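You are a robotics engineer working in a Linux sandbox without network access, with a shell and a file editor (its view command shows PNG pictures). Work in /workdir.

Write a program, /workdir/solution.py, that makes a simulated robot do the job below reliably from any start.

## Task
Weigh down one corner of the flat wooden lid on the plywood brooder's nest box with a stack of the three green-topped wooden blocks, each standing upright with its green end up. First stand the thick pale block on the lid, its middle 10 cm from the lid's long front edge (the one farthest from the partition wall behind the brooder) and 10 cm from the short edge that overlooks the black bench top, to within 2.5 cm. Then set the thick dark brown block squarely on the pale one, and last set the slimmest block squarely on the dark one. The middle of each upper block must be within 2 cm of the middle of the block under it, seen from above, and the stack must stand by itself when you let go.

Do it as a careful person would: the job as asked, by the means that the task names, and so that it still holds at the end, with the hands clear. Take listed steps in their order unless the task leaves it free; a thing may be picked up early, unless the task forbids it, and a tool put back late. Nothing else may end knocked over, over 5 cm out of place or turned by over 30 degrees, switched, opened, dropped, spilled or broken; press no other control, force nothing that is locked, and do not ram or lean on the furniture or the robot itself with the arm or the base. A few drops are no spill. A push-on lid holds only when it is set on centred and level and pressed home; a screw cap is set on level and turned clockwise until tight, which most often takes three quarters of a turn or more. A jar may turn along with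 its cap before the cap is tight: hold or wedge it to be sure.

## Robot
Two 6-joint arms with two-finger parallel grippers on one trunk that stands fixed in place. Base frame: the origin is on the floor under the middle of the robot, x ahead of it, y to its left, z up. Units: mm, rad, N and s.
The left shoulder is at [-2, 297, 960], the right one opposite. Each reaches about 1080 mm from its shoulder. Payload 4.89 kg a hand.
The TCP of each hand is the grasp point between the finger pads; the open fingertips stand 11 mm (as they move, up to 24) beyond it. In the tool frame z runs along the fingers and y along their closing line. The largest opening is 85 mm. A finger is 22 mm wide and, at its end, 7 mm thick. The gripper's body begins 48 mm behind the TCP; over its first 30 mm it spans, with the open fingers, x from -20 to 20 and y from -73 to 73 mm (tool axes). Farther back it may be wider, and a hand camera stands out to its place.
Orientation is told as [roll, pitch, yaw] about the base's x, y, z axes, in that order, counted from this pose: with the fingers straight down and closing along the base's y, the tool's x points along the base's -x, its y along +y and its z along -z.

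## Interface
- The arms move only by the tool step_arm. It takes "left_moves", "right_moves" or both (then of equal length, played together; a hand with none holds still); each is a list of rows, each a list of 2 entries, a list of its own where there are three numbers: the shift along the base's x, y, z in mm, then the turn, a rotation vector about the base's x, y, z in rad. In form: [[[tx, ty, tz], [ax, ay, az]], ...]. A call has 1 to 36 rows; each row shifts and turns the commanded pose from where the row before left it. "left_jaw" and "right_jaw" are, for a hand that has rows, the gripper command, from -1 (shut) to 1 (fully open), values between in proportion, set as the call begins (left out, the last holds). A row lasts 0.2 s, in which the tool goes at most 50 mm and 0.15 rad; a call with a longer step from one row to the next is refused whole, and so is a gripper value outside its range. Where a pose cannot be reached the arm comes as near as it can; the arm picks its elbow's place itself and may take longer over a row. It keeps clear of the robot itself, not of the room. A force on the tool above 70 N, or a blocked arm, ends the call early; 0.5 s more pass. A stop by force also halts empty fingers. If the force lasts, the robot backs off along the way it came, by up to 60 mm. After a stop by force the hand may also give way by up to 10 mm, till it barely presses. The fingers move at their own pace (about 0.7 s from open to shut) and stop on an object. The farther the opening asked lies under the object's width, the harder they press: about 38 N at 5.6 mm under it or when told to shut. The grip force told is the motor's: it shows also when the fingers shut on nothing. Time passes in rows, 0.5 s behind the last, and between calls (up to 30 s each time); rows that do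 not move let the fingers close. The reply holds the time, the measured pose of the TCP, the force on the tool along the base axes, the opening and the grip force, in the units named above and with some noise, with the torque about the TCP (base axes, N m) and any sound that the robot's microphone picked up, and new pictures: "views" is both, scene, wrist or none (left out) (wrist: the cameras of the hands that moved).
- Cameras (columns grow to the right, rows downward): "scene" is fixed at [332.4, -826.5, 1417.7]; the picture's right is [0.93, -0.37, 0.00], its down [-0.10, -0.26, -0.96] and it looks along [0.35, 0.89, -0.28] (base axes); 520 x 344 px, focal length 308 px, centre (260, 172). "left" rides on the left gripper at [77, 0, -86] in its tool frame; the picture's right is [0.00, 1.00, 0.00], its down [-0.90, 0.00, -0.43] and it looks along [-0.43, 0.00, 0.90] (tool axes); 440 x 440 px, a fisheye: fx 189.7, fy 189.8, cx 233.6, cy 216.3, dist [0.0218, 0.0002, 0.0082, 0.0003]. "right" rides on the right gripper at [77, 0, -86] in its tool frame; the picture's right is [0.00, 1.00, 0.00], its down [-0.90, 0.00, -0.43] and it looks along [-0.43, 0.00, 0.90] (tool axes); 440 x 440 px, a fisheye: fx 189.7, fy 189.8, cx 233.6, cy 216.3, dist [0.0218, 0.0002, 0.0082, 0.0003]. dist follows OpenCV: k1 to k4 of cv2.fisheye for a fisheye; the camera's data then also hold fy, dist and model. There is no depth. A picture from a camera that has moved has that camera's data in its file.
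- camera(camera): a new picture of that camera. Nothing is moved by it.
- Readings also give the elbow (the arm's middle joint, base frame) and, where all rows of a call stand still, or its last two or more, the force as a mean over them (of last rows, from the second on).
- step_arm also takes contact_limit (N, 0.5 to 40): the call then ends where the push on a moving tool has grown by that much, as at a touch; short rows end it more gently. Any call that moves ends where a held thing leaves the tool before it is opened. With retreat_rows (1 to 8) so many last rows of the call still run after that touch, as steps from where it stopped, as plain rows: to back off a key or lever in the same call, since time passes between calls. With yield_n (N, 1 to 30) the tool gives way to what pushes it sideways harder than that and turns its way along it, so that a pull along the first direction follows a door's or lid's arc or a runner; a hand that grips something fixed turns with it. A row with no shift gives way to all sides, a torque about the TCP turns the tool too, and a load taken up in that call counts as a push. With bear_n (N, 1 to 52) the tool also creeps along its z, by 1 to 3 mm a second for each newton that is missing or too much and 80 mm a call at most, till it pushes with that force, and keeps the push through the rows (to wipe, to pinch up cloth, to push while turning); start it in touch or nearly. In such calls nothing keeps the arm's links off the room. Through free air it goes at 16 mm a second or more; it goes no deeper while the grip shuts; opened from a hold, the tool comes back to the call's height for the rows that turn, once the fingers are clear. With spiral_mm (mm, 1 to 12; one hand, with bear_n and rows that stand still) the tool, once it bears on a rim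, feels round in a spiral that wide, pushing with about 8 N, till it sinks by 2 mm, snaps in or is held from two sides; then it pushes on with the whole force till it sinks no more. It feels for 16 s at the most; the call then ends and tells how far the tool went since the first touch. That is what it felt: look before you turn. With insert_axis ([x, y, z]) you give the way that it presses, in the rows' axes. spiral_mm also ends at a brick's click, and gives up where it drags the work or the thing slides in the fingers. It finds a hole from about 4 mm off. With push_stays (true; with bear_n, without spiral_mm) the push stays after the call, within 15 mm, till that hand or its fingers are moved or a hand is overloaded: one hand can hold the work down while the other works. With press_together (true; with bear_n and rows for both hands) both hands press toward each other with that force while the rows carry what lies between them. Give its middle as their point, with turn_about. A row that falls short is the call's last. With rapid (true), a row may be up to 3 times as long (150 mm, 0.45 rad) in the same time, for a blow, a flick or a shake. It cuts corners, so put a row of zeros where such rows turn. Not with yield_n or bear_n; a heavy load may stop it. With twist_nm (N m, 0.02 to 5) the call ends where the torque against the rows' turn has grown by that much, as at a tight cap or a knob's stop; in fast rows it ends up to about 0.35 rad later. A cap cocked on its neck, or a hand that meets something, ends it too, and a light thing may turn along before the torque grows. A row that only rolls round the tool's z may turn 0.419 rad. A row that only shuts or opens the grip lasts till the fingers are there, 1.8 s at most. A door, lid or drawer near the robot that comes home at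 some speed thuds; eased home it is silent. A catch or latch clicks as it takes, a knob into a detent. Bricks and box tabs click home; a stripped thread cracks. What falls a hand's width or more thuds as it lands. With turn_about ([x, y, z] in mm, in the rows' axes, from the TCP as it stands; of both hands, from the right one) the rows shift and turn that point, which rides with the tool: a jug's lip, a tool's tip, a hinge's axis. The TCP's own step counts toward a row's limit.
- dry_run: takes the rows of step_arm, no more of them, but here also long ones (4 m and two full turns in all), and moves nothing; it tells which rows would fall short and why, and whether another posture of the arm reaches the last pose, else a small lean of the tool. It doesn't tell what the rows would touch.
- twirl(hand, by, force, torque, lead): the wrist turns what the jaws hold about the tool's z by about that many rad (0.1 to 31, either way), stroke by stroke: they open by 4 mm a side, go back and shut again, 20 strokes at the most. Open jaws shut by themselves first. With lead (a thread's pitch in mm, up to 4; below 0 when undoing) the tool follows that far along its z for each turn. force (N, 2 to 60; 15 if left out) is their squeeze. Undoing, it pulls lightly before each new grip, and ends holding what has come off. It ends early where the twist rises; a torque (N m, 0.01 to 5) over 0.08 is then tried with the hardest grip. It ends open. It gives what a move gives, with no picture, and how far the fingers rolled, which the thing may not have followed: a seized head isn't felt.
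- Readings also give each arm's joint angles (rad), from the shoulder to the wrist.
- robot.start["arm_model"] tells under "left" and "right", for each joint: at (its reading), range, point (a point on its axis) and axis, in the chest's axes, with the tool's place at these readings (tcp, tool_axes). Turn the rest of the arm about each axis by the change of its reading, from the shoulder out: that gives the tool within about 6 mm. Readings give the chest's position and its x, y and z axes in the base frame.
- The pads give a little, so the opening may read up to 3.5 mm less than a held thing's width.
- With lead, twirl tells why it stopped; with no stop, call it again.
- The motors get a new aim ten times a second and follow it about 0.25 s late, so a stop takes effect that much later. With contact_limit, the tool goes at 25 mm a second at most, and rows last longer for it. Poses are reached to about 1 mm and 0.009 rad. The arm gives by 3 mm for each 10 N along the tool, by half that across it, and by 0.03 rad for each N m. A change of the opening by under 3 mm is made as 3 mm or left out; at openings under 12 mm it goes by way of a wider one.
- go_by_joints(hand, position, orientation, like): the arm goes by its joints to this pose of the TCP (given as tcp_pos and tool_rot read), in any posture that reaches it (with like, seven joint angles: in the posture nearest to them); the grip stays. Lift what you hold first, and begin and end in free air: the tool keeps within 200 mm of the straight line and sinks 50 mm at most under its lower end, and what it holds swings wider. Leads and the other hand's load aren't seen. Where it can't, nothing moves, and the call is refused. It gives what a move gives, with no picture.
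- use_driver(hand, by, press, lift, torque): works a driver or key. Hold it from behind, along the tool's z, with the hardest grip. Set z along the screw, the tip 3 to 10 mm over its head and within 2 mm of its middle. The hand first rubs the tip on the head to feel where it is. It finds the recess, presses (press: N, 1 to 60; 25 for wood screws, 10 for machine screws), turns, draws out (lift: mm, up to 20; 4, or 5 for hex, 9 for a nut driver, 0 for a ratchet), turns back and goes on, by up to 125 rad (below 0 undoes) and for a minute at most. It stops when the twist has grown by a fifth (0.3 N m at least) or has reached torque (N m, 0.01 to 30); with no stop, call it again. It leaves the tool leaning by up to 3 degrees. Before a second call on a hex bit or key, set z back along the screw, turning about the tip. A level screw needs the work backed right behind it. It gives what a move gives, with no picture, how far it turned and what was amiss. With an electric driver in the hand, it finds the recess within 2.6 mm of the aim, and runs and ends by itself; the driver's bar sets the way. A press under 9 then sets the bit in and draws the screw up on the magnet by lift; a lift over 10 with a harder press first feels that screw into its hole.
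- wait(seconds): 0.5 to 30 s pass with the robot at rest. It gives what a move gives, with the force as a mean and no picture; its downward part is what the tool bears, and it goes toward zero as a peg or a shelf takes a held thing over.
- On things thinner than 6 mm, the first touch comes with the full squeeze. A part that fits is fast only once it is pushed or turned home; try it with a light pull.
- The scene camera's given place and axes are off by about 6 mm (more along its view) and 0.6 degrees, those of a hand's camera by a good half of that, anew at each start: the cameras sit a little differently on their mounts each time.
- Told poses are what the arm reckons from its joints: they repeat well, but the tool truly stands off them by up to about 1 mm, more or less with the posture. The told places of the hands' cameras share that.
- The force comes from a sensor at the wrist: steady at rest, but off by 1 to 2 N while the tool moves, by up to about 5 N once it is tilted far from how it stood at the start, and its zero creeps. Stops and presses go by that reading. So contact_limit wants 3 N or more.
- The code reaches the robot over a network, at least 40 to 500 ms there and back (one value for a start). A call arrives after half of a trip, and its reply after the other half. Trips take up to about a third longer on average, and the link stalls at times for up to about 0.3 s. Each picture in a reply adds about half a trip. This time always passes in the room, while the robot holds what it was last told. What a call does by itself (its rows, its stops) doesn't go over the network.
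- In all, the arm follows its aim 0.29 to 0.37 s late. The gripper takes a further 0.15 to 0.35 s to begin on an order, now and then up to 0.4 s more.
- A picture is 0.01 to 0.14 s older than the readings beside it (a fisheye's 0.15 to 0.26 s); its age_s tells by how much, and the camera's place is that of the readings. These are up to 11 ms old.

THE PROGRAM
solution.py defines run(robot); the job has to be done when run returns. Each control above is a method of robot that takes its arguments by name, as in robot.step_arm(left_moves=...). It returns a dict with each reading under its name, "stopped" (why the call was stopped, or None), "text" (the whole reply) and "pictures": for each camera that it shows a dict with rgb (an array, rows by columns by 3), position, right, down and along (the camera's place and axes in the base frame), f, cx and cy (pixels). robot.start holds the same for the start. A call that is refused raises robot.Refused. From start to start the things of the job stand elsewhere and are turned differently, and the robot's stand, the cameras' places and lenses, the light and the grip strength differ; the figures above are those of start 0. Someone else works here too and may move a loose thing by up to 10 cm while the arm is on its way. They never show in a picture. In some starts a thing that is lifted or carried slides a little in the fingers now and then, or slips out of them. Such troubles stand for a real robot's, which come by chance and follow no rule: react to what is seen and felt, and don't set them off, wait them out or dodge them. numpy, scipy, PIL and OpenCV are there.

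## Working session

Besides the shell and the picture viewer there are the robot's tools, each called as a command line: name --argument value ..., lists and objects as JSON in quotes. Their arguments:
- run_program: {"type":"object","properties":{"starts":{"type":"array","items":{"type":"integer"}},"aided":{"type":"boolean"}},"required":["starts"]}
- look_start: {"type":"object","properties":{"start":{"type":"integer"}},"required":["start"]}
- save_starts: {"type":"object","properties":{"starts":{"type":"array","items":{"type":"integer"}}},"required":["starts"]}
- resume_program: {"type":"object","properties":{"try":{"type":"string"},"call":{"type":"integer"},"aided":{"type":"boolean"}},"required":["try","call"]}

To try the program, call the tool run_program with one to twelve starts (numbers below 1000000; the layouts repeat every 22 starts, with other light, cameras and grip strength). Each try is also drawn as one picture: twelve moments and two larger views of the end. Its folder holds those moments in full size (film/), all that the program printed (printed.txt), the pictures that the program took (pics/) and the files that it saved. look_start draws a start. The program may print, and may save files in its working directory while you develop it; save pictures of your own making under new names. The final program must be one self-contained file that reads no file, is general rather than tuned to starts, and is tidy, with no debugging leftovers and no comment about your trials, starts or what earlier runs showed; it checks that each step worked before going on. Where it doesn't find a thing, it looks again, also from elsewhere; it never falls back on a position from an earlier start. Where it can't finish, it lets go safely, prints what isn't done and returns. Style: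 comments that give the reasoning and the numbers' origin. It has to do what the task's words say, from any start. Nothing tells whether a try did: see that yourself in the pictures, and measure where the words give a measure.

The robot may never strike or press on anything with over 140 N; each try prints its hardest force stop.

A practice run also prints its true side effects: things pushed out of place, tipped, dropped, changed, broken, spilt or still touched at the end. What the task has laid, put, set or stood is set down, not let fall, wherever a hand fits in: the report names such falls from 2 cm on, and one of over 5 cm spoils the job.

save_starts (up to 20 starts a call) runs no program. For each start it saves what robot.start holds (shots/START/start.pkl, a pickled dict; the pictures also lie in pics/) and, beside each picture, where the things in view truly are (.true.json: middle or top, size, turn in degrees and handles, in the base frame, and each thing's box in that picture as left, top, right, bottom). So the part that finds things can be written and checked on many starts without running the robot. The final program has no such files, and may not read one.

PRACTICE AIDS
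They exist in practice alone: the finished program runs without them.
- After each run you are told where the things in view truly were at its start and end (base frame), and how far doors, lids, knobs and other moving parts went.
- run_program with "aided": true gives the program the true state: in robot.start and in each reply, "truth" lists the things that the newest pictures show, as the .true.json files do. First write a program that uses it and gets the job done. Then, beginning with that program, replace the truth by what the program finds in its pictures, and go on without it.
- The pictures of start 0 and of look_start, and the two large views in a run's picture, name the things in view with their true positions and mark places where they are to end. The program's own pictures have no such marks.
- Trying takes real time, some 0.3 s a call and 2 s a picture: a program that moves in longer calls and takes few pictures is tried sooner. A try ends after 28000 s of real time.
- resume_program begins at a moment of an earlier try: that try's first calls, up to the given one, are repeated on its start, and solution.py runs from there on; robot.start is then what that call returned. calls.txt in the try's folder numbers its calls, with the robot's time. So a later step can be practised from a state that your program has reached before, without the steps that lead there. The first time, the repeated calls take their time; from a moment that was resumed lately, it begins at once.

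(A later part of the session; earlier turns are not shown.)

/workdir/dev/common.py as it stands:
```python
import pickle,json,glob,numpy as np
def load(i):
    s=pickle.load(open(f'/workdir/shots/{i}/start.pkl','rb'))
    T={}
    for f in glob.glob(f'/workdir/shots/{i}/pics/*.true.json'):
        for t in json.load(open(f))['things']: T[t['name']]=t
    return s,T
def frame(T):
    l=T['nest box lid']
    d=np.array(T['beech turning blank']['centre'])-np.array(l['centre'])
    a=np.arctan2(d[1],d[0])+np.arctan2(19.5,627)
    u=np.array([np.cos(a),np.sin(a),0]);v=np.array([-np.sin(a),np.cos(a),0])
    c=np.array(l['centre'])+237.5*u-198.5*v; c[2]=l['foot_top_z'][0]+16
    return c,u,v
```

View /workdir/v/m1.png

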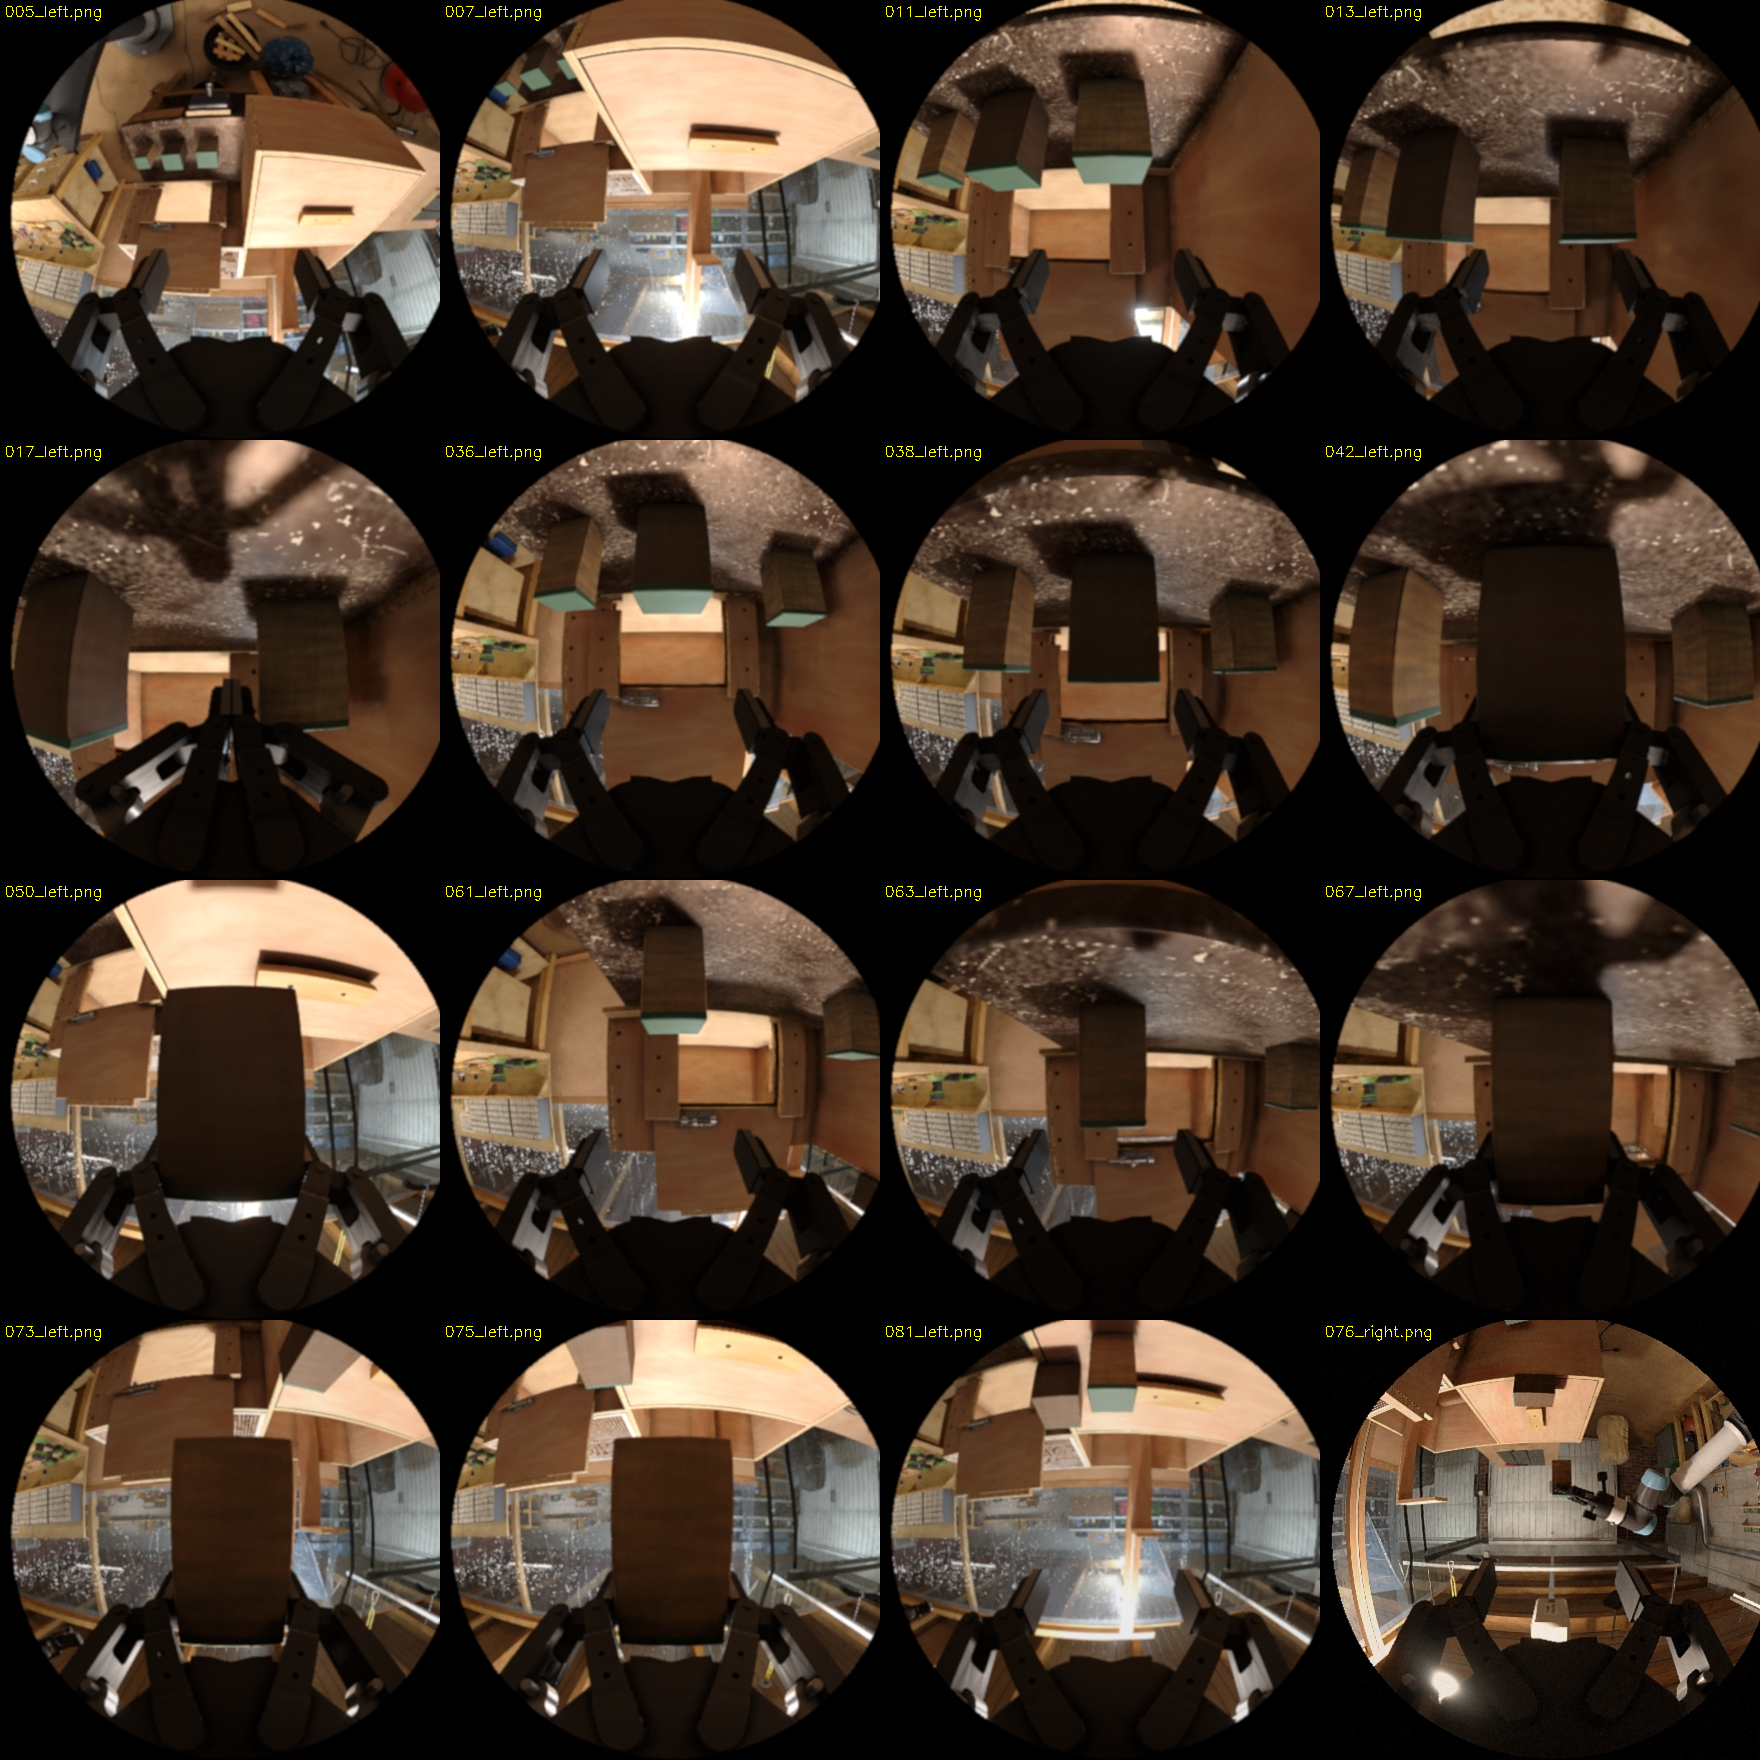

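View /workdir/v/m2.png

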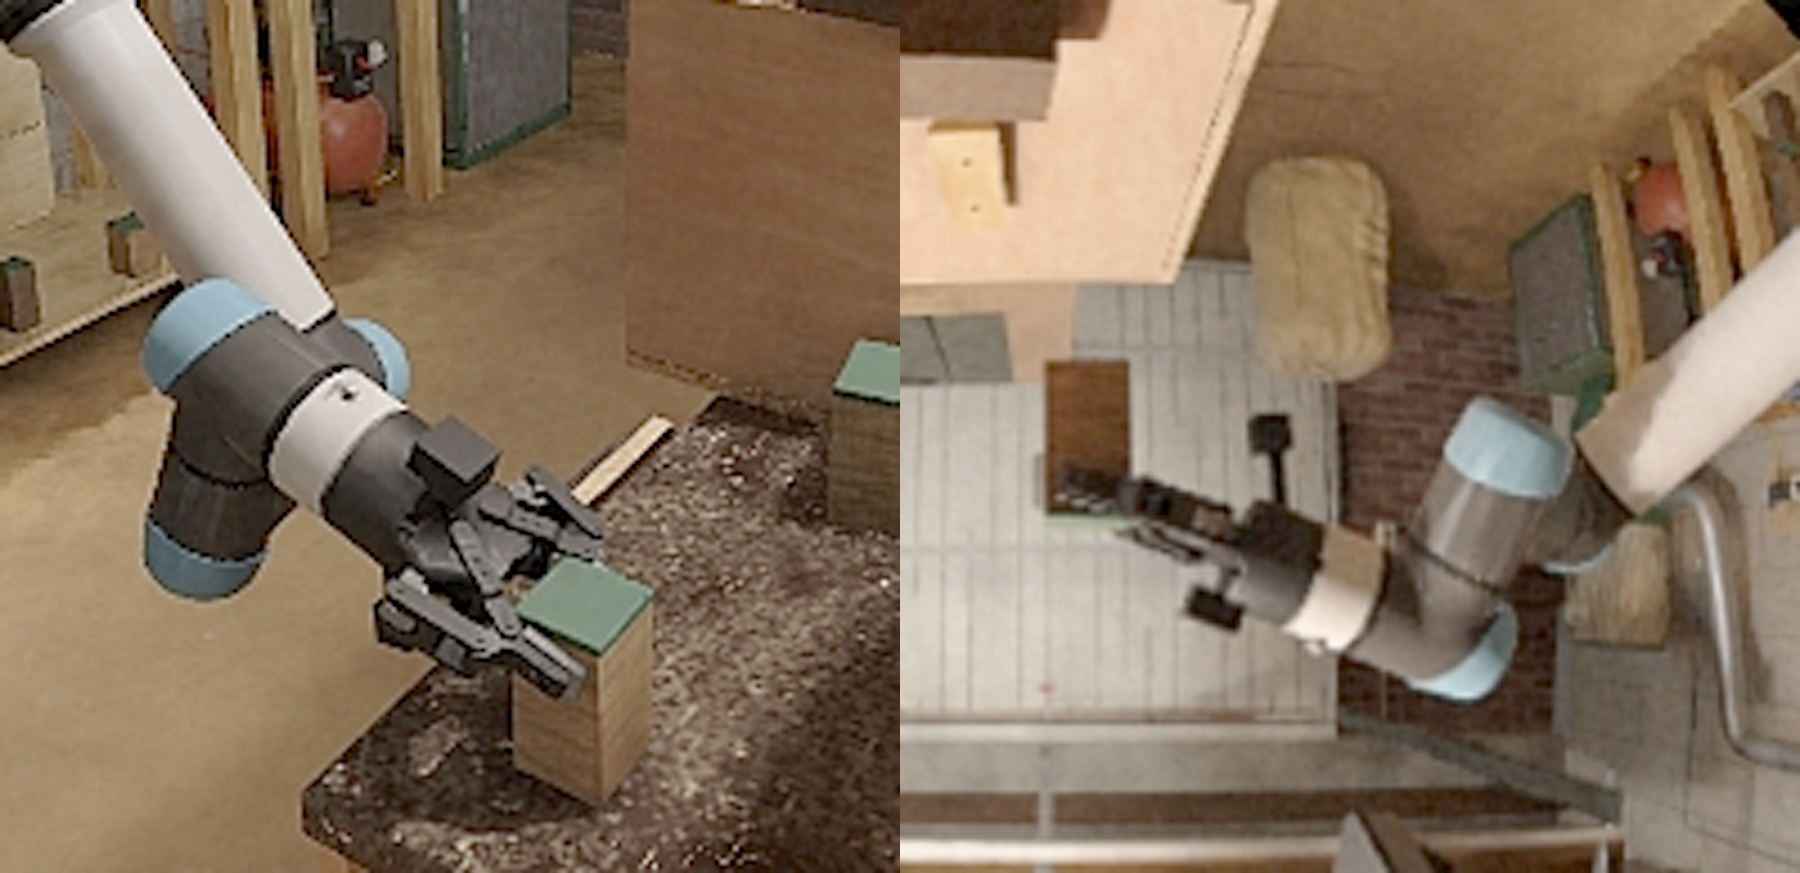

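```bash
cd /workdir/dev; cat >> common.py <<'E'
import cv2
Z=np.array([0,0,1.])
def pic(path):
    j=json.load(open(path.replace('.png','.json')));j={k:(np.array(v) if isinstance(v,list) else v) for k,v in j.items()}
    j['rgb']=cv2.imread(path)[:,:,::-1].copy();return j
def proj(p,X):
    d=(X-p['position'])@np.array([p['right'],p['down'],p['along']]).T
    if 'dist' in p:
        r=np.hypot(d[...,0],d[...,1])+1e-9;t=np.arctan2(r,d[...,2]);k=p['dist']
        td=t*(1+k[0]*t**2+k[1]*t**4+k[2]*t**6+k[3]*t**8)
        return np.stack([p['f']*td*d[...,0]/r+p['cx'],p['fy']*td*d[...,1]/r+p['cy']],-1)
    return np.stack([p['f']*d[...,0]/d[...,2]+p['cx'],p['f']*d[...,1]/d[...,2]+p['cy']],-1)
def ortho(p,o,a,b,ra,rb,res=1.,grid=50,gamma=.6):
    A,B=np.meshgrid(np.arange(*ra,res),np.arange(*rb,res))
    uv=proj(p,o+A[...,None]*a+B[...,None]*b).astype(np.float32)
    im=cv2.remap(p['rgb'][:,:,::-1].copy(),uv[...,0],uv[...,1],cv2.INTER_CUBIC)
    im=(255*(im/255.)**gamma).astype(np.uint8)
    for x in range(-1000,1000,grid):
        i=int((x-ra[0])/res);j=int((x-rb[0])/res)
        if 0<=i<im.shape[1]: im[::4,i]=(255,255,0);cv2.putText(im,str(x),(i,10),0,.35,(0,255,255))
        if 0<=j<im.shape[0]: im[j,::4]=(255,255,0);cv2.putText(im,str(x),(0,j),0,.35,(0,255,255))
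    return im
E
cat > o1.py <<'E'
from common import *
ims=[]
for i,cam,h in((13,'left',-320),(13,'right',-320),(4,'scene',-320),(12,'scene',0)):
    s,T=load(i);c,u,v=frame(T);c[2]-=3
    ims.append(ortho(s['pictures'][cam],c+h*Z,u,v,(-150,600),(-150,550)))
s,T=load(2);c,u,v=frame(T);c[2]-=3
ims.append(ortho(s['pictures']['scene'],c+395*v,u,-Z,(-150,600),(-300,400)))
s,T=load(7);c,u,v=frame(T);c[2]-=3
ims.append(ortho(s['pictures']['scene'],c+17*u,v,-Z,(-150,600),(-300,400)))
cv2.imwrite('../v/o1.png',np.vstack([np.hstack(ims[k:k+2]) for k in(0,2,4)]))
E
python3 o1.py
```

```text
(no output)
```

View /workdir/v/o1.png

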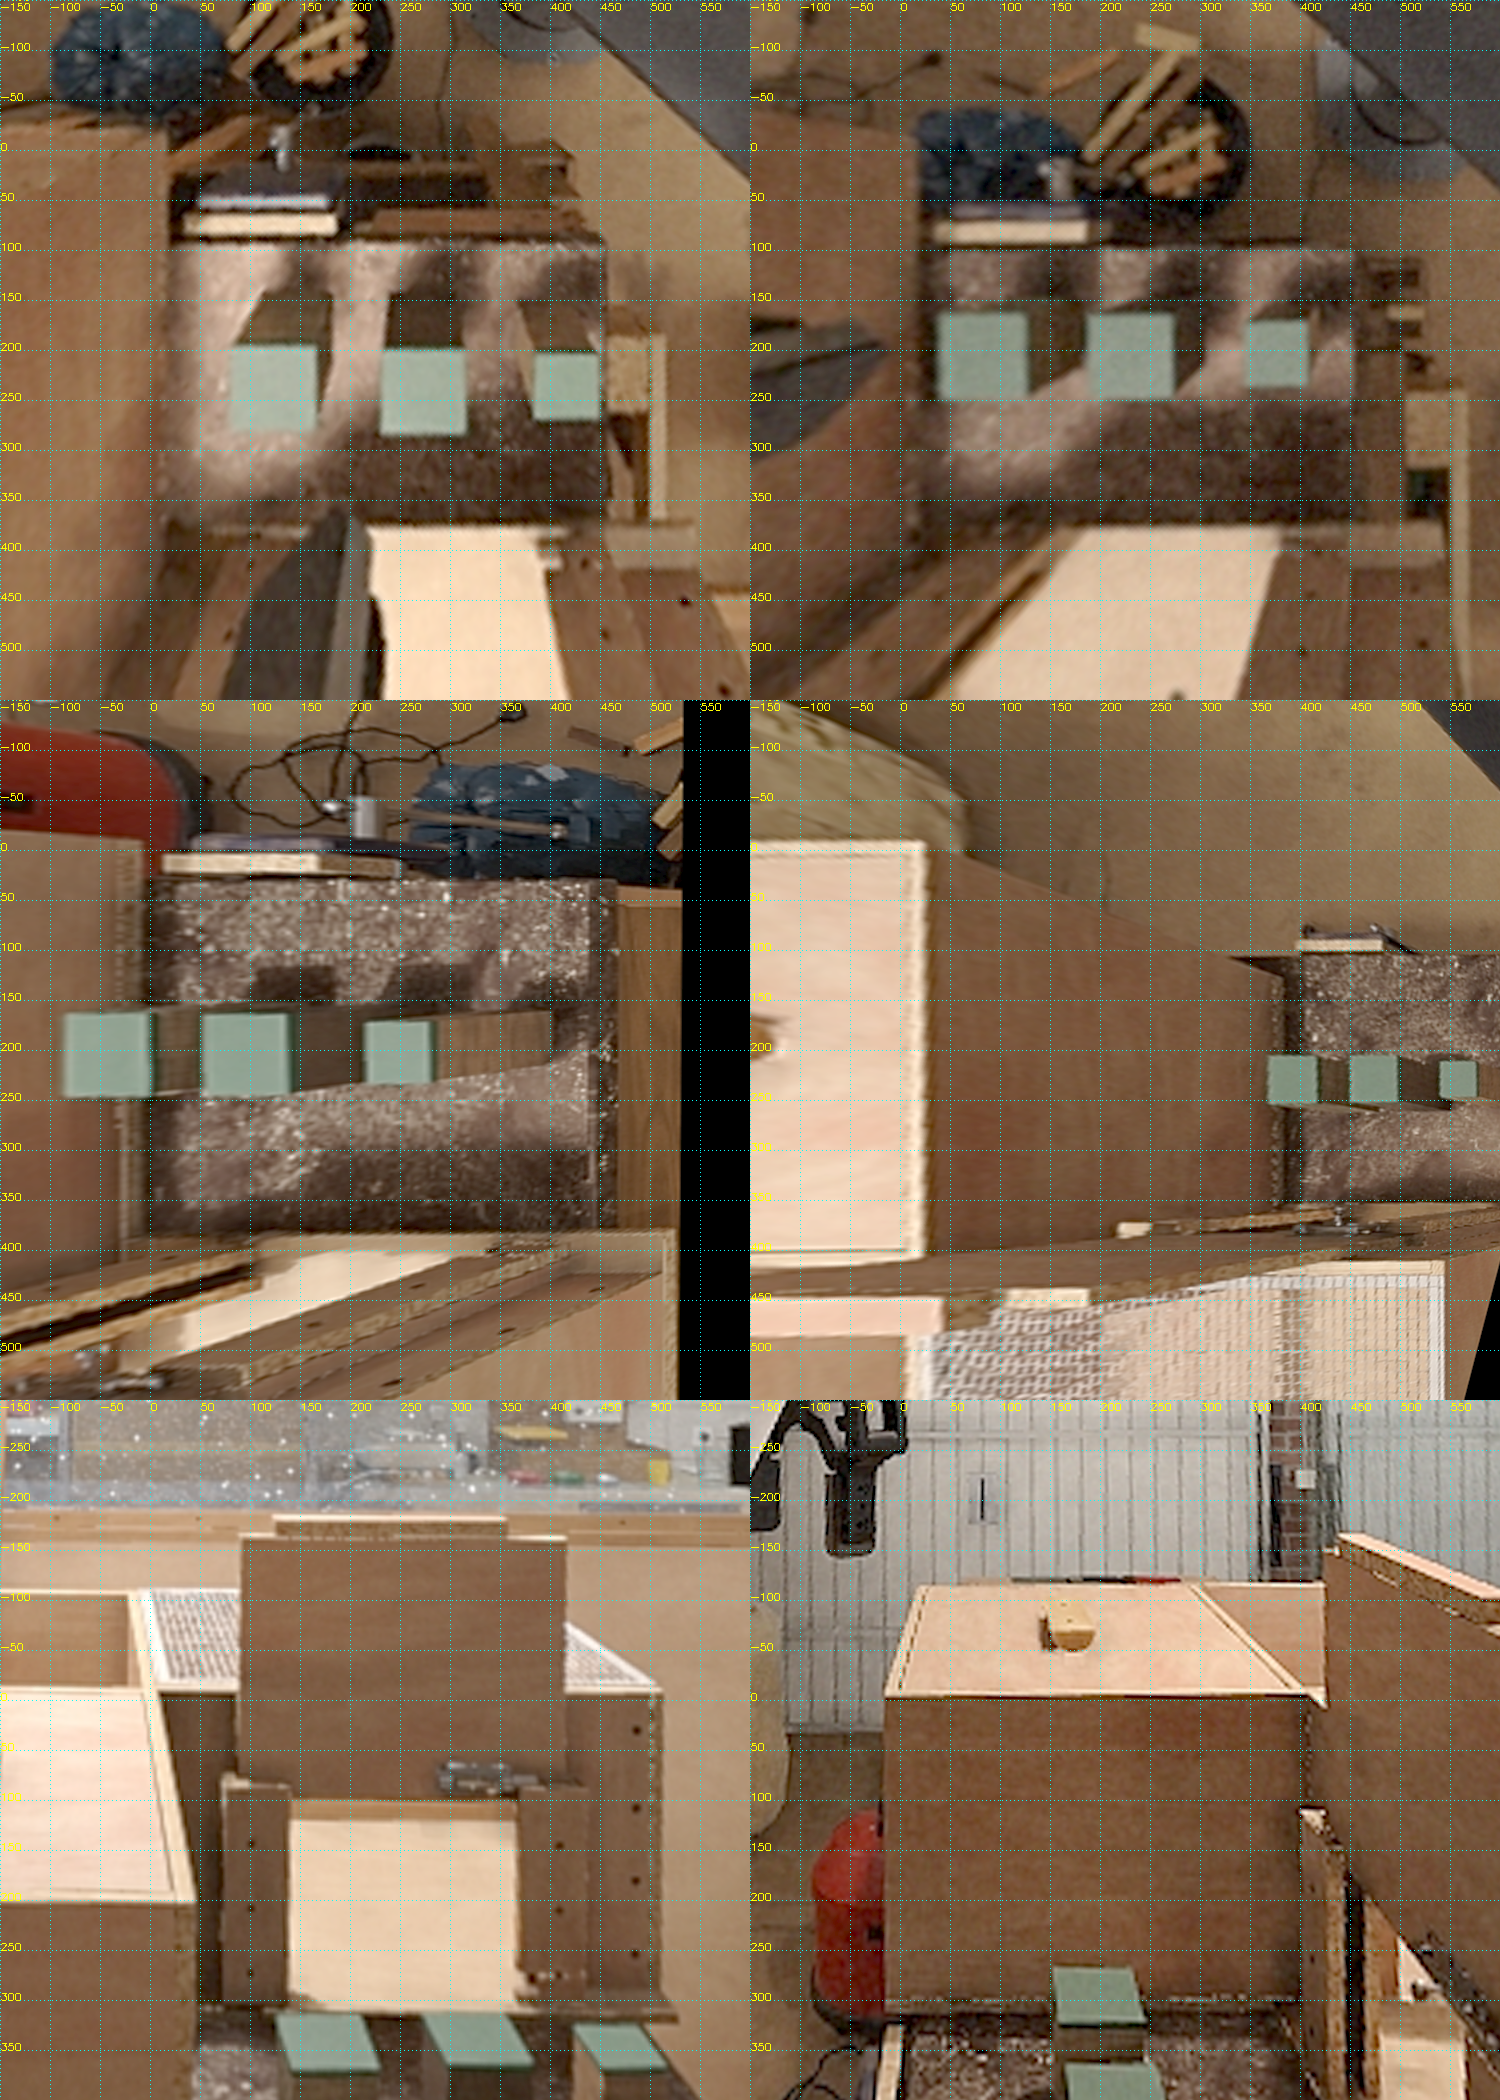

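```bash
cd /workdir/dev; cat > o2.py <<'E'
from common import *
ims=[]
for i in range(30):
    s,T=load(i);c,u,v=frame(T);c[2]-=3
    im=ortho(s['pictures']['left'],c-320*Z,u,v,(-60,600),(-100,420),res=2,grid=100)
    cv2.putText(im,str(i),(280,40),0,.7,(0,0,255),2);ims.append(im)
cv2.imwrite('../v/o1.png',np.vstack([np.hstack(ims[k:k+5]) for k in range(0,30,5)]))
E
python3 o2.py
```

```text
(no output)
```

View /workdir/v/o1.png

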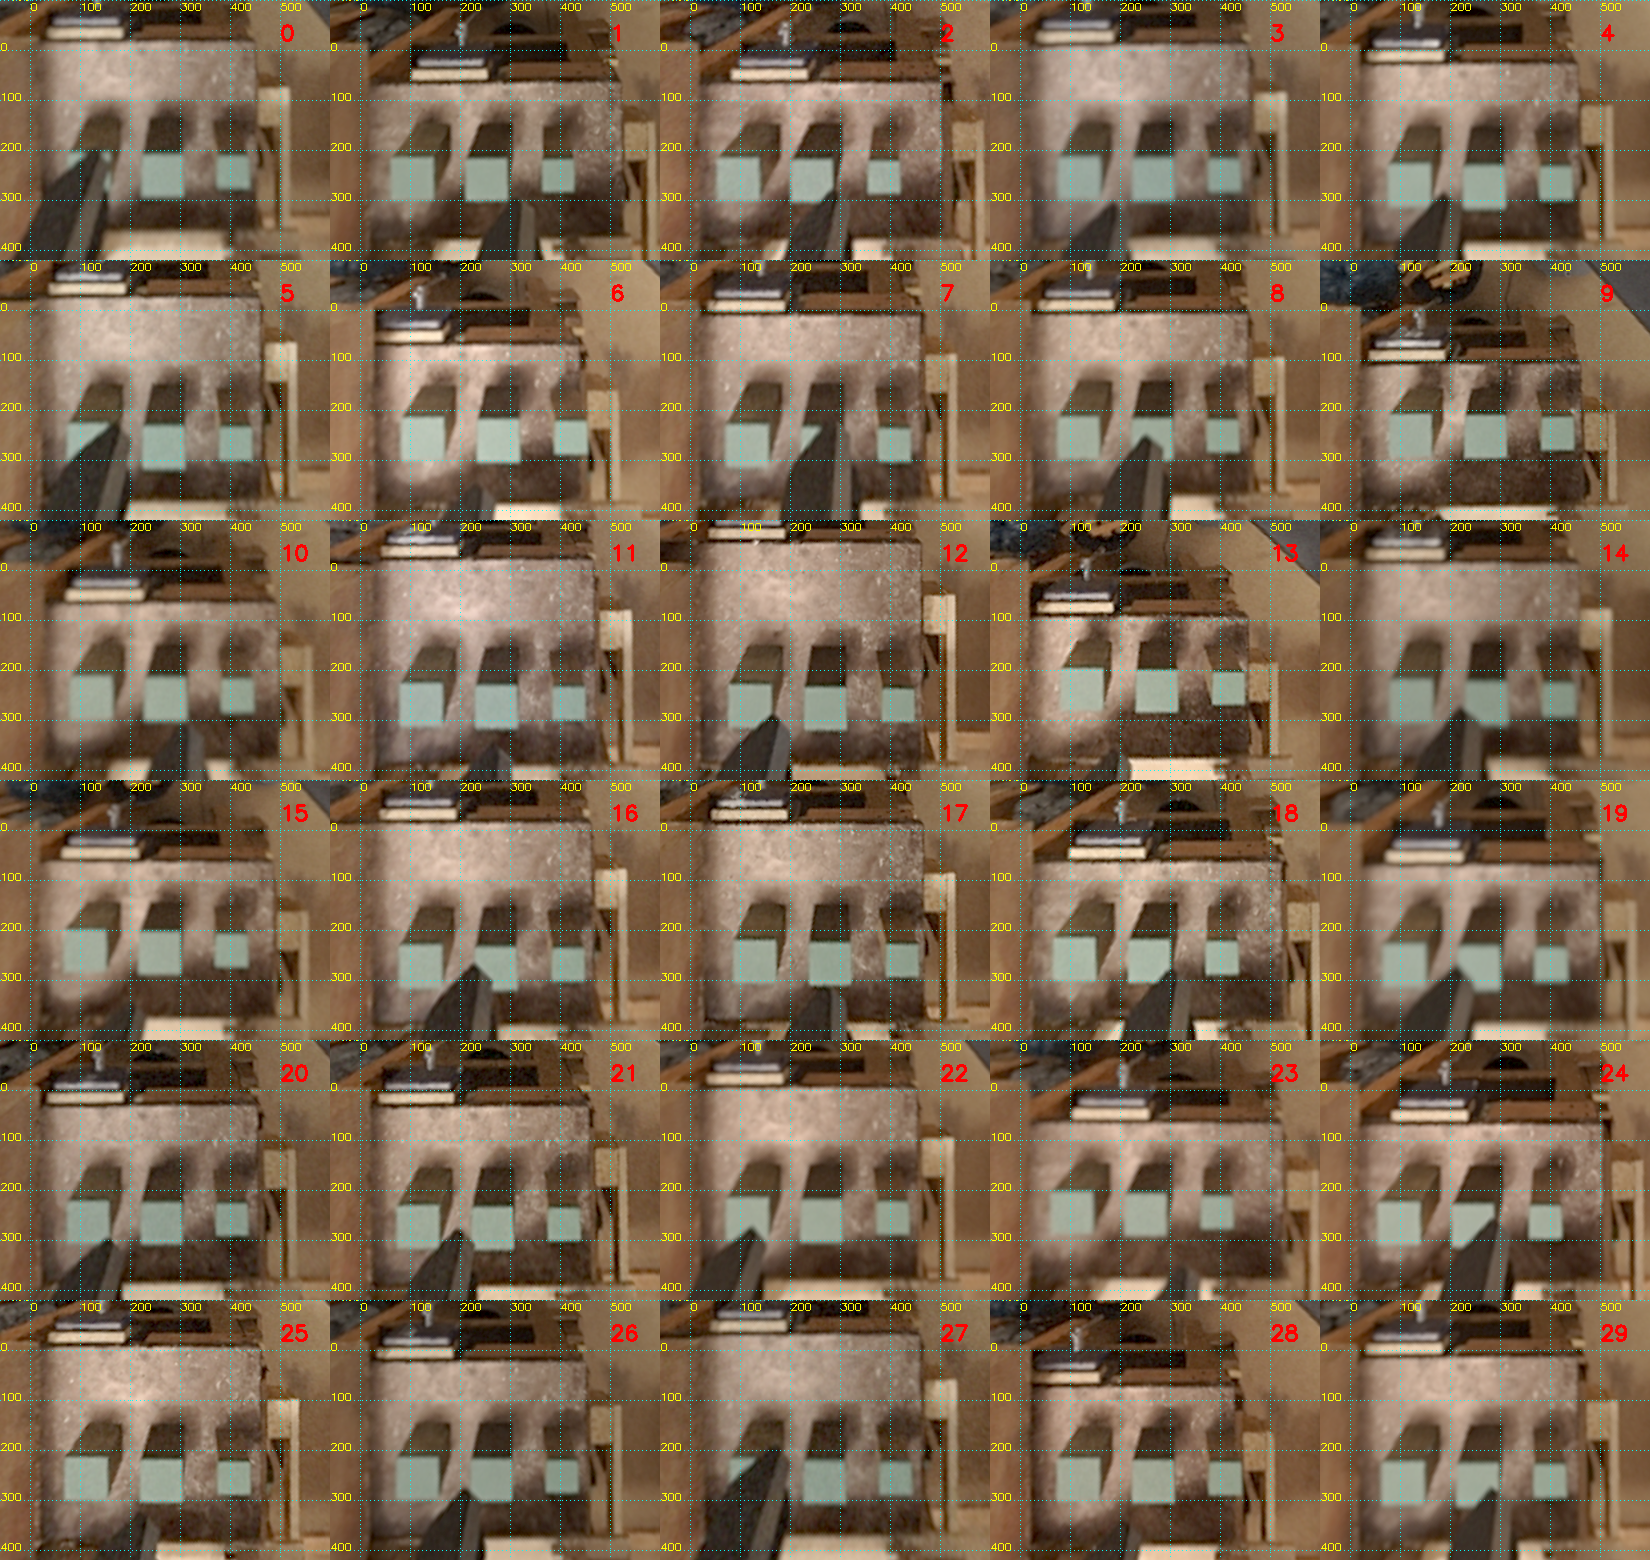

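```bash
cd /workdir/dev; cat > m_motion.py <<'E'
from dataclasses import dataclass, replace
import cv2
import numpy as np
from scipy.spatial.transform import Rotation

UP = np.array([0.0, 0.0, 1.0])
TOOL_DOWN = np.diag([-1.0, 1.0, -1.0])

def unit(v):
    return v / np.linalg.norm(v, axis=-1, keepdims=True)

def heading(yaw):
    return np.array([np.cos(yaw), np.sin(yaw), 0.0])

def upright_axes(yaw):
    return np.column_stack([heading(yaw), heading(yaw + np.pi / 2), UP])

def tool_axes(ahead, tilt, up=UP):
    z = np.sin(np.radians(tilt)) * ahead - np.cos(np.radians(tilt)) * up
    y = np.cross(up, ahead)
    return np.column_stack([np.cross(y, z), y, z])

@dataclass
class Pose:
    pos: np.ndarray
    axes: np.ndarray
    def at(self, *local):
        return self.pos + self.axes @ np.array(local, float)
    def to_base(self, points):
        return self.pos + points @ self.axes.T
    def to_local(self, points):
        return (points - self.pos) @ self.axes
    def shifted(self, by):
        return Pose(self.pos + by, self.axes)
    def __matmul__(self, other):
        return Pose(self.to_base(other.pos), self.axes @ other.axes)
    def inverse(self):
        return Pose(-self.axes.T @ self.pos, self.axes.T)

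def turn_between(a, b):
    return Rotation.from_matrix(b.axes @ a.axes.T).as_rotvec()

@dataclass
class Block:
    pose: Pose
    width: float
    length: float
    def box(self):
        h = self.width / 2
        return self.pose, (-h, -h, -self.length), (h, h, 0)

UPPER_ARM, FOREARM, SIDE_STEP, WRIST_LINK, HAND = 425.0, 392.0, 134.0, 100.0, 242.0

def hand_spheres():
    s = [(0, 0, -108, 44), (0, 0, -140, 42), (0, 0, -175, 42), (0, 0, -210, 44), (0, 0, -252, 50),
         (83, 0, -98, 22), (58, 0, -98, 12), (-60, 0, -100, 27)]
    for y in (-1, 1):
        s += [(0, 20 * y, -72, 24), (0, 45 * y, -85, 20)]
        for x in (-1, 1):
            s += [(6 * x, 47.5 * y, 6, 5), (6 * x, 48 * y, -5, 5.5), (5 * x, 50 * y, -17, 7.5),
                  (9 * x, 54 * y, -33, 11), (8 * x, 61 * y, -48, 12), (8 * x, 61 * y, -68, 12)]
    return np.array(s, float)
HAND_SPHERES = hand_spheres()

def arm_shape(side, pos, axes):
    sign = 1 if side == "left" else -1
    shoulder = np.array([60.0, 420.0 * sign, 960.0])
    z = axes[:, :, 2]
    centre = pos - HAND * z
    d = centre - shoulder
    out = np.hypot(d[:, 0], d[:, 1])
    swing = np.arctan2(d[:, 1], d[:, 0]) + sign * np.arcsin(np.minimum(SIDE_STEP / out, 1))
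    ahead = np.column_stack([np.cos(swing), np.sin(swing), 0 * swing])
    left = np.cross(UP, ahead)
    link = unit(np.cross(z, left))
    wrist2 = centre - WRIST_LINK * link
    wrist1 = wrist2 + sign * SIDE_STEP * left
    r, h = np.sum((wrist1 - shoulder) * ahead, 1), wrist1[:, 2] - shoulder[2]
    bend = np.arccos(np.clip((r * r + h * h - UPPER_ARM ** 2 - FOREARM ** 2) / (2 * UPPER_ARM * FOREARM), -1, 1))
    lean = np.arctan2(r, h) - np.arctan2(FOREARM * np.sin(bend), UPPER_ARM + FOREARM * np.cos(bend))
    elbow = shoulder + UPPER_ARM * (np.sin(lean)[:, None] * ahead + np.cos(lean)[:, None] * UP)
    pitch = np.arctan2(link[:, 2], np.sum(link * ahead, 1)) + lean + bend
    roll = np.arccos(np.clip(-np.sum(link * axes[:, :, 0], 1), -1, 1))
    ok = ((out > 1.3 * SIDE_STEP) & (bend > 0.15) & (bend < 2.7) & (np.abs(lean) < 1.55)
          & (pitch > -1.05) & (pitch < 4.65) & (np.abs(np.sum(z * left, 1)) < 0.96) & (roll < 2.95))
    links = [(centre + 12 * link, wrist2 - 12 * link, 5, 45),
             (wrist2, wrist1 + sign * 8 * left, 5, 45),
             (wrist1, elbow, 10, 46),
             (elbow, elbow - sign * 150 * left, 3, 66),
             (elbow - sign * 138 * left, shoulder - sign * 138 * left, 8, 60)]
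    points = [pos[:, None] + np.einsum("nij,kj->nki", axes, HAND_SPHERES[:, :3])]
    radii = [HAND_SPHERES[:, 3]]
    for a, b, count, radius in links:
        points.append(np.linspace(a, b, count, axis=1))
        radii.append(np.full(count, radius))
    return ok, np.concatenate(points, 1), np.concatenate(radii)

def box_distance(box, points):
    pose, low, high = box
    local = pose.to_local(points)
    over = np.maximum(np.array(low) - local, local - np.array(high))
    return np.linalg.norm(np.maximum(over, 0), axis=-1) + np.minimum(over.max(-1), 0)

def sweep(path):
    pos, axes = [path[0].pos[None]], [path[0].axes[None]]
    for a, b in zip(path, path[1:]):
        turn = turn_between(a, b)
        count = int(max(np.linalg.norm(b.pos - a.pos) / 12, np.linalg.norm(turn) / 0.05)) + 1
        share = np.arange(1, count + 1)[:, None] / count
        pos.append(a.pos + share * (b.pos - a.pos))
        axes.append(Rotation.from_rotvec(share * turn).as_matrix() @ a.axes)
    return np.concatenate(pos), np.concatenate(axes)

BENCH_DROP = 320.0
FURNITURE = [((-495, -17, -400), (17, 850, 0)),
             ((-305, 175, 0), (-125, 215, 27)),
             ((17, 370, -400), (545, 850, 5)),
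             ((80, 380, 0), (430, 420, 185)),
             ((-2000, -2000, -1000), (2000, 2000, -BENCH_DROP))]

def clearance(side, path, boxes):
    ok, points, radii = arm_shape(side, *sweep(path))
    if not ok.all():
        return -np.inf
    return min((box_distance(b, points) - radii).min() for b in boxes)

def grasp_on(block, face, tilt):
    ahead = heading(face * np.pi / 2)
    s, c = np.sin(np.radians(tilt)), np.cos(np.radians(tilt))
    below = np.interp(tilt, [0, 30, 50, 70, 80], [23, 17, 18, 24, 24])
    inside = min((23 - below * c) / max(s, 1e-6), block.width / 2) if tilt > 0 else block.width / 2
    return Pose((inside - block.width / 2) * ahead - below * UP, tool_axes(ahead, tilt))
E
cat > t_plan.py <<'E'
from common import *
from m_motion import *
np.set_printoptions(linewidth=200,suppress=True)
tilts=(0,20,30,40,50,60,70,75)
for i in (19,13,1,14):
    s,T=load(i);c,u,v=frame(T);c[2]-=3
    lid=Pose(c,np.column_stack([u,v,UP]));yaw=np.arctan2(u[1],u[0])
    F=[(lid,a,b) for a,b in FURNITURE]
    mk=lambda a,b,w,l,y=0,z=-320:Block(Pose(lid.at(a,b,z+l),upright_axes(yaw+y)),w,l)
    A,W,B=mk(145,180,72,103),mk(270,180,70,108),mk(390,180,54,101)
    print('start',i,tilts)
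    for name,blk,oth in(('ash',A,[W,B]),('ash moved',mk(87,236,72,103,.14),[W,B]),('ash wall',mk(58,180,72,103,0),[W,B]),('ash back',mk(145,280,72,103,-.2),[W,B]),('wal',W,[B]),('beech',B,[]),
      ('pA',mk(-100,100,72,103,0,0),[]),('pW',mk(-100,100,70,108,0,118),[]),('pB',mk(-100,100,54,101,0,226),[])):
        out=[]
        for face in (1,2,0):
            r=[]
            for t in tilts:
                g=blk.pose@grasp_on(blk,face,t)
                r.append(clearance('left',[g.shifted(-(0 if name[0]=='p' else 60)*g.axes[:,2]),g,g.shifted(UP*(0 if name[0]=='p' else 340))],F+[o.box() for o in oth]))
            out.append(' '.join('%4.0f'%x for x in r))
        print('%10s'%name,' | '.join(out))
E
python3 t_plan.py
```

```text
start 19 (0, 20, 30, 40, 50, 60, 70, 75)
       ash -inf -inf   16   16   16   16   13  -10 | -inf -inf -inf -inf -inf -inf  -41 -inf | -inf -inf -inf -inf -inf -inf -inf -inf
 ash moved -inf -inf -inf    4    5    6    6  -11 | -inf -inf -inf -inf -inf -inf -inf -inf | -inf -inf -inf -inf -inf -inf -inf -inf
  ash wall -inf -inf  -32  -32  -32  -32  -32  -32 | -inf -inf -inf -inf -inf -inf  -42  -38 | -inf -inf -inf -inf -inf -inf -inf -inf
  ash back -inf -inf -inf -inf   -9   -2   -3   -8 | -inf -inf -inf -inf -inf -inf -inf -inf | -inf -inf -inf -inf -inf -inf -inf -inf
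       wal -inf   16   16   16   16   16   16   -6 | -inf -inf -inf -inf -inf -inf -inf -inf | -inf -inf -inf -inf -inf -inf -inf -inf
     beech -inf   16   16   16   16   16   10  -13 | -inf -inf -inf -inf -inf -inf -inf -inf | -inf -inf -inf -inf -inf -inf -inf -inf
        pA -inf -inf   16   16   16   16   16    8 | -inf -inf -inf -inf   16   16   16    8 | -inf -inf -inf -inf -inf -inf -inf -inf
        pW -inf -inf -inf -inf   16   16   16   16 | -inf -inf -inf -inf -inf -inf   16   16 | -inf -inf -inf -inf -inf -inf -inf -inf
        pB -inf -inf -inf -inf -inf -inf   16   16 | -inf -inf -inf -inf -inf -inf -inf -inf | -inf -inf -inf -inf -inf -inf -inf -inf
start 13 (0, 20, 30, 40, 50, 60, 70, 75)
       ash  -21   11   19   19   19   19   13  -10 |  -21   18   -1  -23  -32  -37  -41 -inf |  -21 -inf -inf -inf -inf -inf -inf -inf
 ash moved -inf  -52  -25    4    5    6    6  -11 | -inf -inf -inf -inf   19   13   -5  -15 | -inf -inf -inf -inf -inf -inf -inf -inf
  ash wall  -44  -32  -32  -32  -32  -32  -32  -32 |  -46   -8   19    0  -20  -41  -42 -inf |  -64 -inf -inf -inf -inf -inf -inf -inf
  ash back -inf  -40  -45  -40  -18  -11  -11  -15 | -inf -inf -inf   13   10   -2  -31 -inf | -inf -inf -inf -inf -inf -inf -inf -inf
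       wal   19   19   19   19   19   19   17   -6 |   19   19   11  -11  -20  -25  -29  -35 |   19   -3  -33  -59  -76  -97 -120 -132
     beech   19   19   19   19   19   19   10  -14 |   19 -inf -inf -inf -inf -inf -inf -inf |   19   19   19   12  -21  -49  -72  -82
        pA   19   19   19   19   19   19   19    8 |   19   19   19   19   19   19   19    8 |   19 -inf -inf -inf -inf -inf -inf -inf
        pW -inf   19   19   19   19   19   19   19 | -inf -inf   19   19   19   19   19   19 | -inf -inf -inf -inf -inf -inf -inf -inf
        pB -inf -inf -inf   19   19   19   19   19 | -inf -inf -inf -inf -inf   19   19   19 | -inf -inf -inf -inf -inf -inf -inf -inf
start 1 (0, 20, 30, 40, 50, 60, 70, 75)
       ash    0   16   16   16   16   16   13   -9 |    0   16   -1  -23  -32  -37  -41 -inf |    0 -inf -inf -inf -inf -inf -inf -inf
 ash moved -inf  -30   -4    4    5    6    6  -10 | -inf -inf -inf -inf   16   13   -5 -inf | -inf -inf -inf -inf -inf -inf -inf -inf
  ash wall -inf  -32  -32  -32  -32  -32  -32  -32 | -inf   13   16    0  -20  -41  -42  -38 | -inf -inf -inf -inf -inf -inf -inf -inf
  ash back -inf  -18  -22  -14    3   12   10   -7 | -inf -inf -inf   13   10   -2  -45  -63 | -inf -inf -inf -inf -inf -inf -inf -inf
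       wal   16   16   16   16   16   16   16   -6 |   16   16   11  -11  -20  -25  -29 -inf |   16 -inf -inf -inf -inf -inf -inf -inf
     beech   16   16   16   16   16   16   10  -13 |   16   16   16   16   16   16   11    0 |   16   16   16   16   -3  -34  -60  -72
        pA -inf   16   16   16   16   16   16    8 | -inf   16   16   16   16   16   16    8 | -inf -inf -inf -inf -inf -inf -inf -inf
        pW -inf -inf   16   16   16   16   16   16 | -inf -inf -inf   16   16   16   16   16 | -inf -inf -inf -inf -inf -inf -inf -inf
        pB -inf -inf -inf -inf   16   16   16   16 | -inf -inf -inf -inf -inf   16   16   16 | -inf -inf -inf -inf -inf -inf -inf -inf
start 14 (0, 20, 30, 40, 50, 60, 70, 75)
       ash -inf   -5   14   14   14   14   12  -11 | -inf -inf -inf -inf -inf -inf -inf -inf | -inf -inf -inf -inf -inf -inf -inf -inf
 ash moved -inf -inf  -35  -10    5    6    6  -11 | -inf -inf -inf -inf -inf -inf -inf -inf | -inf -inf -inf -inf -inf -inf -inf -inf
  ash wall -inf  -32  -32  -32  -32  -32  -32  -32 | -inf -inf -inf -inf -inf -inf  -42 -inf | -inf -inf -inf -inf -inf -inf -inf -inf
  ash back -inf -inf -inf  -52  -34  -26  -24  -28 | -inf -inf -inf -inf -inf -inf -inf -inf | -inf -inf -inf -inf -inf -inf -inf -inf
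       wal -inf   14   14   14   14   14   14   -6 | -inf -inf -inf -inf -inf -inf -inf -inf | -inf -inf -inf -inf -inf -inf -inf -inf
     beech -inf   14   14   14   14   14   10  -14 | -inf -inf -inf -inf -inf -inf -inf -inf | -inf -inf -inf -inf -inf -inf -inf -inf
        pA -inf   14   14   14   14   14   14    8 | -inf -inf   14   14   14   14   14    8 | -inf -inf -inf -inf -inf -inf -inf -inf
        pW -inf -inf -inf   14   14   14   14   14 | -inf -inf -inf -inf -inf   14   14   14 | -inf -inf -inf -inf -inf -inf -inf -inf
        pB -inf -inf -inf -inf   14   14   14   14 | -inf -inf -inf -inf -inf -inf -inf -inf | -inf -inf -inf -inf -inf -inf -inf -inf
```

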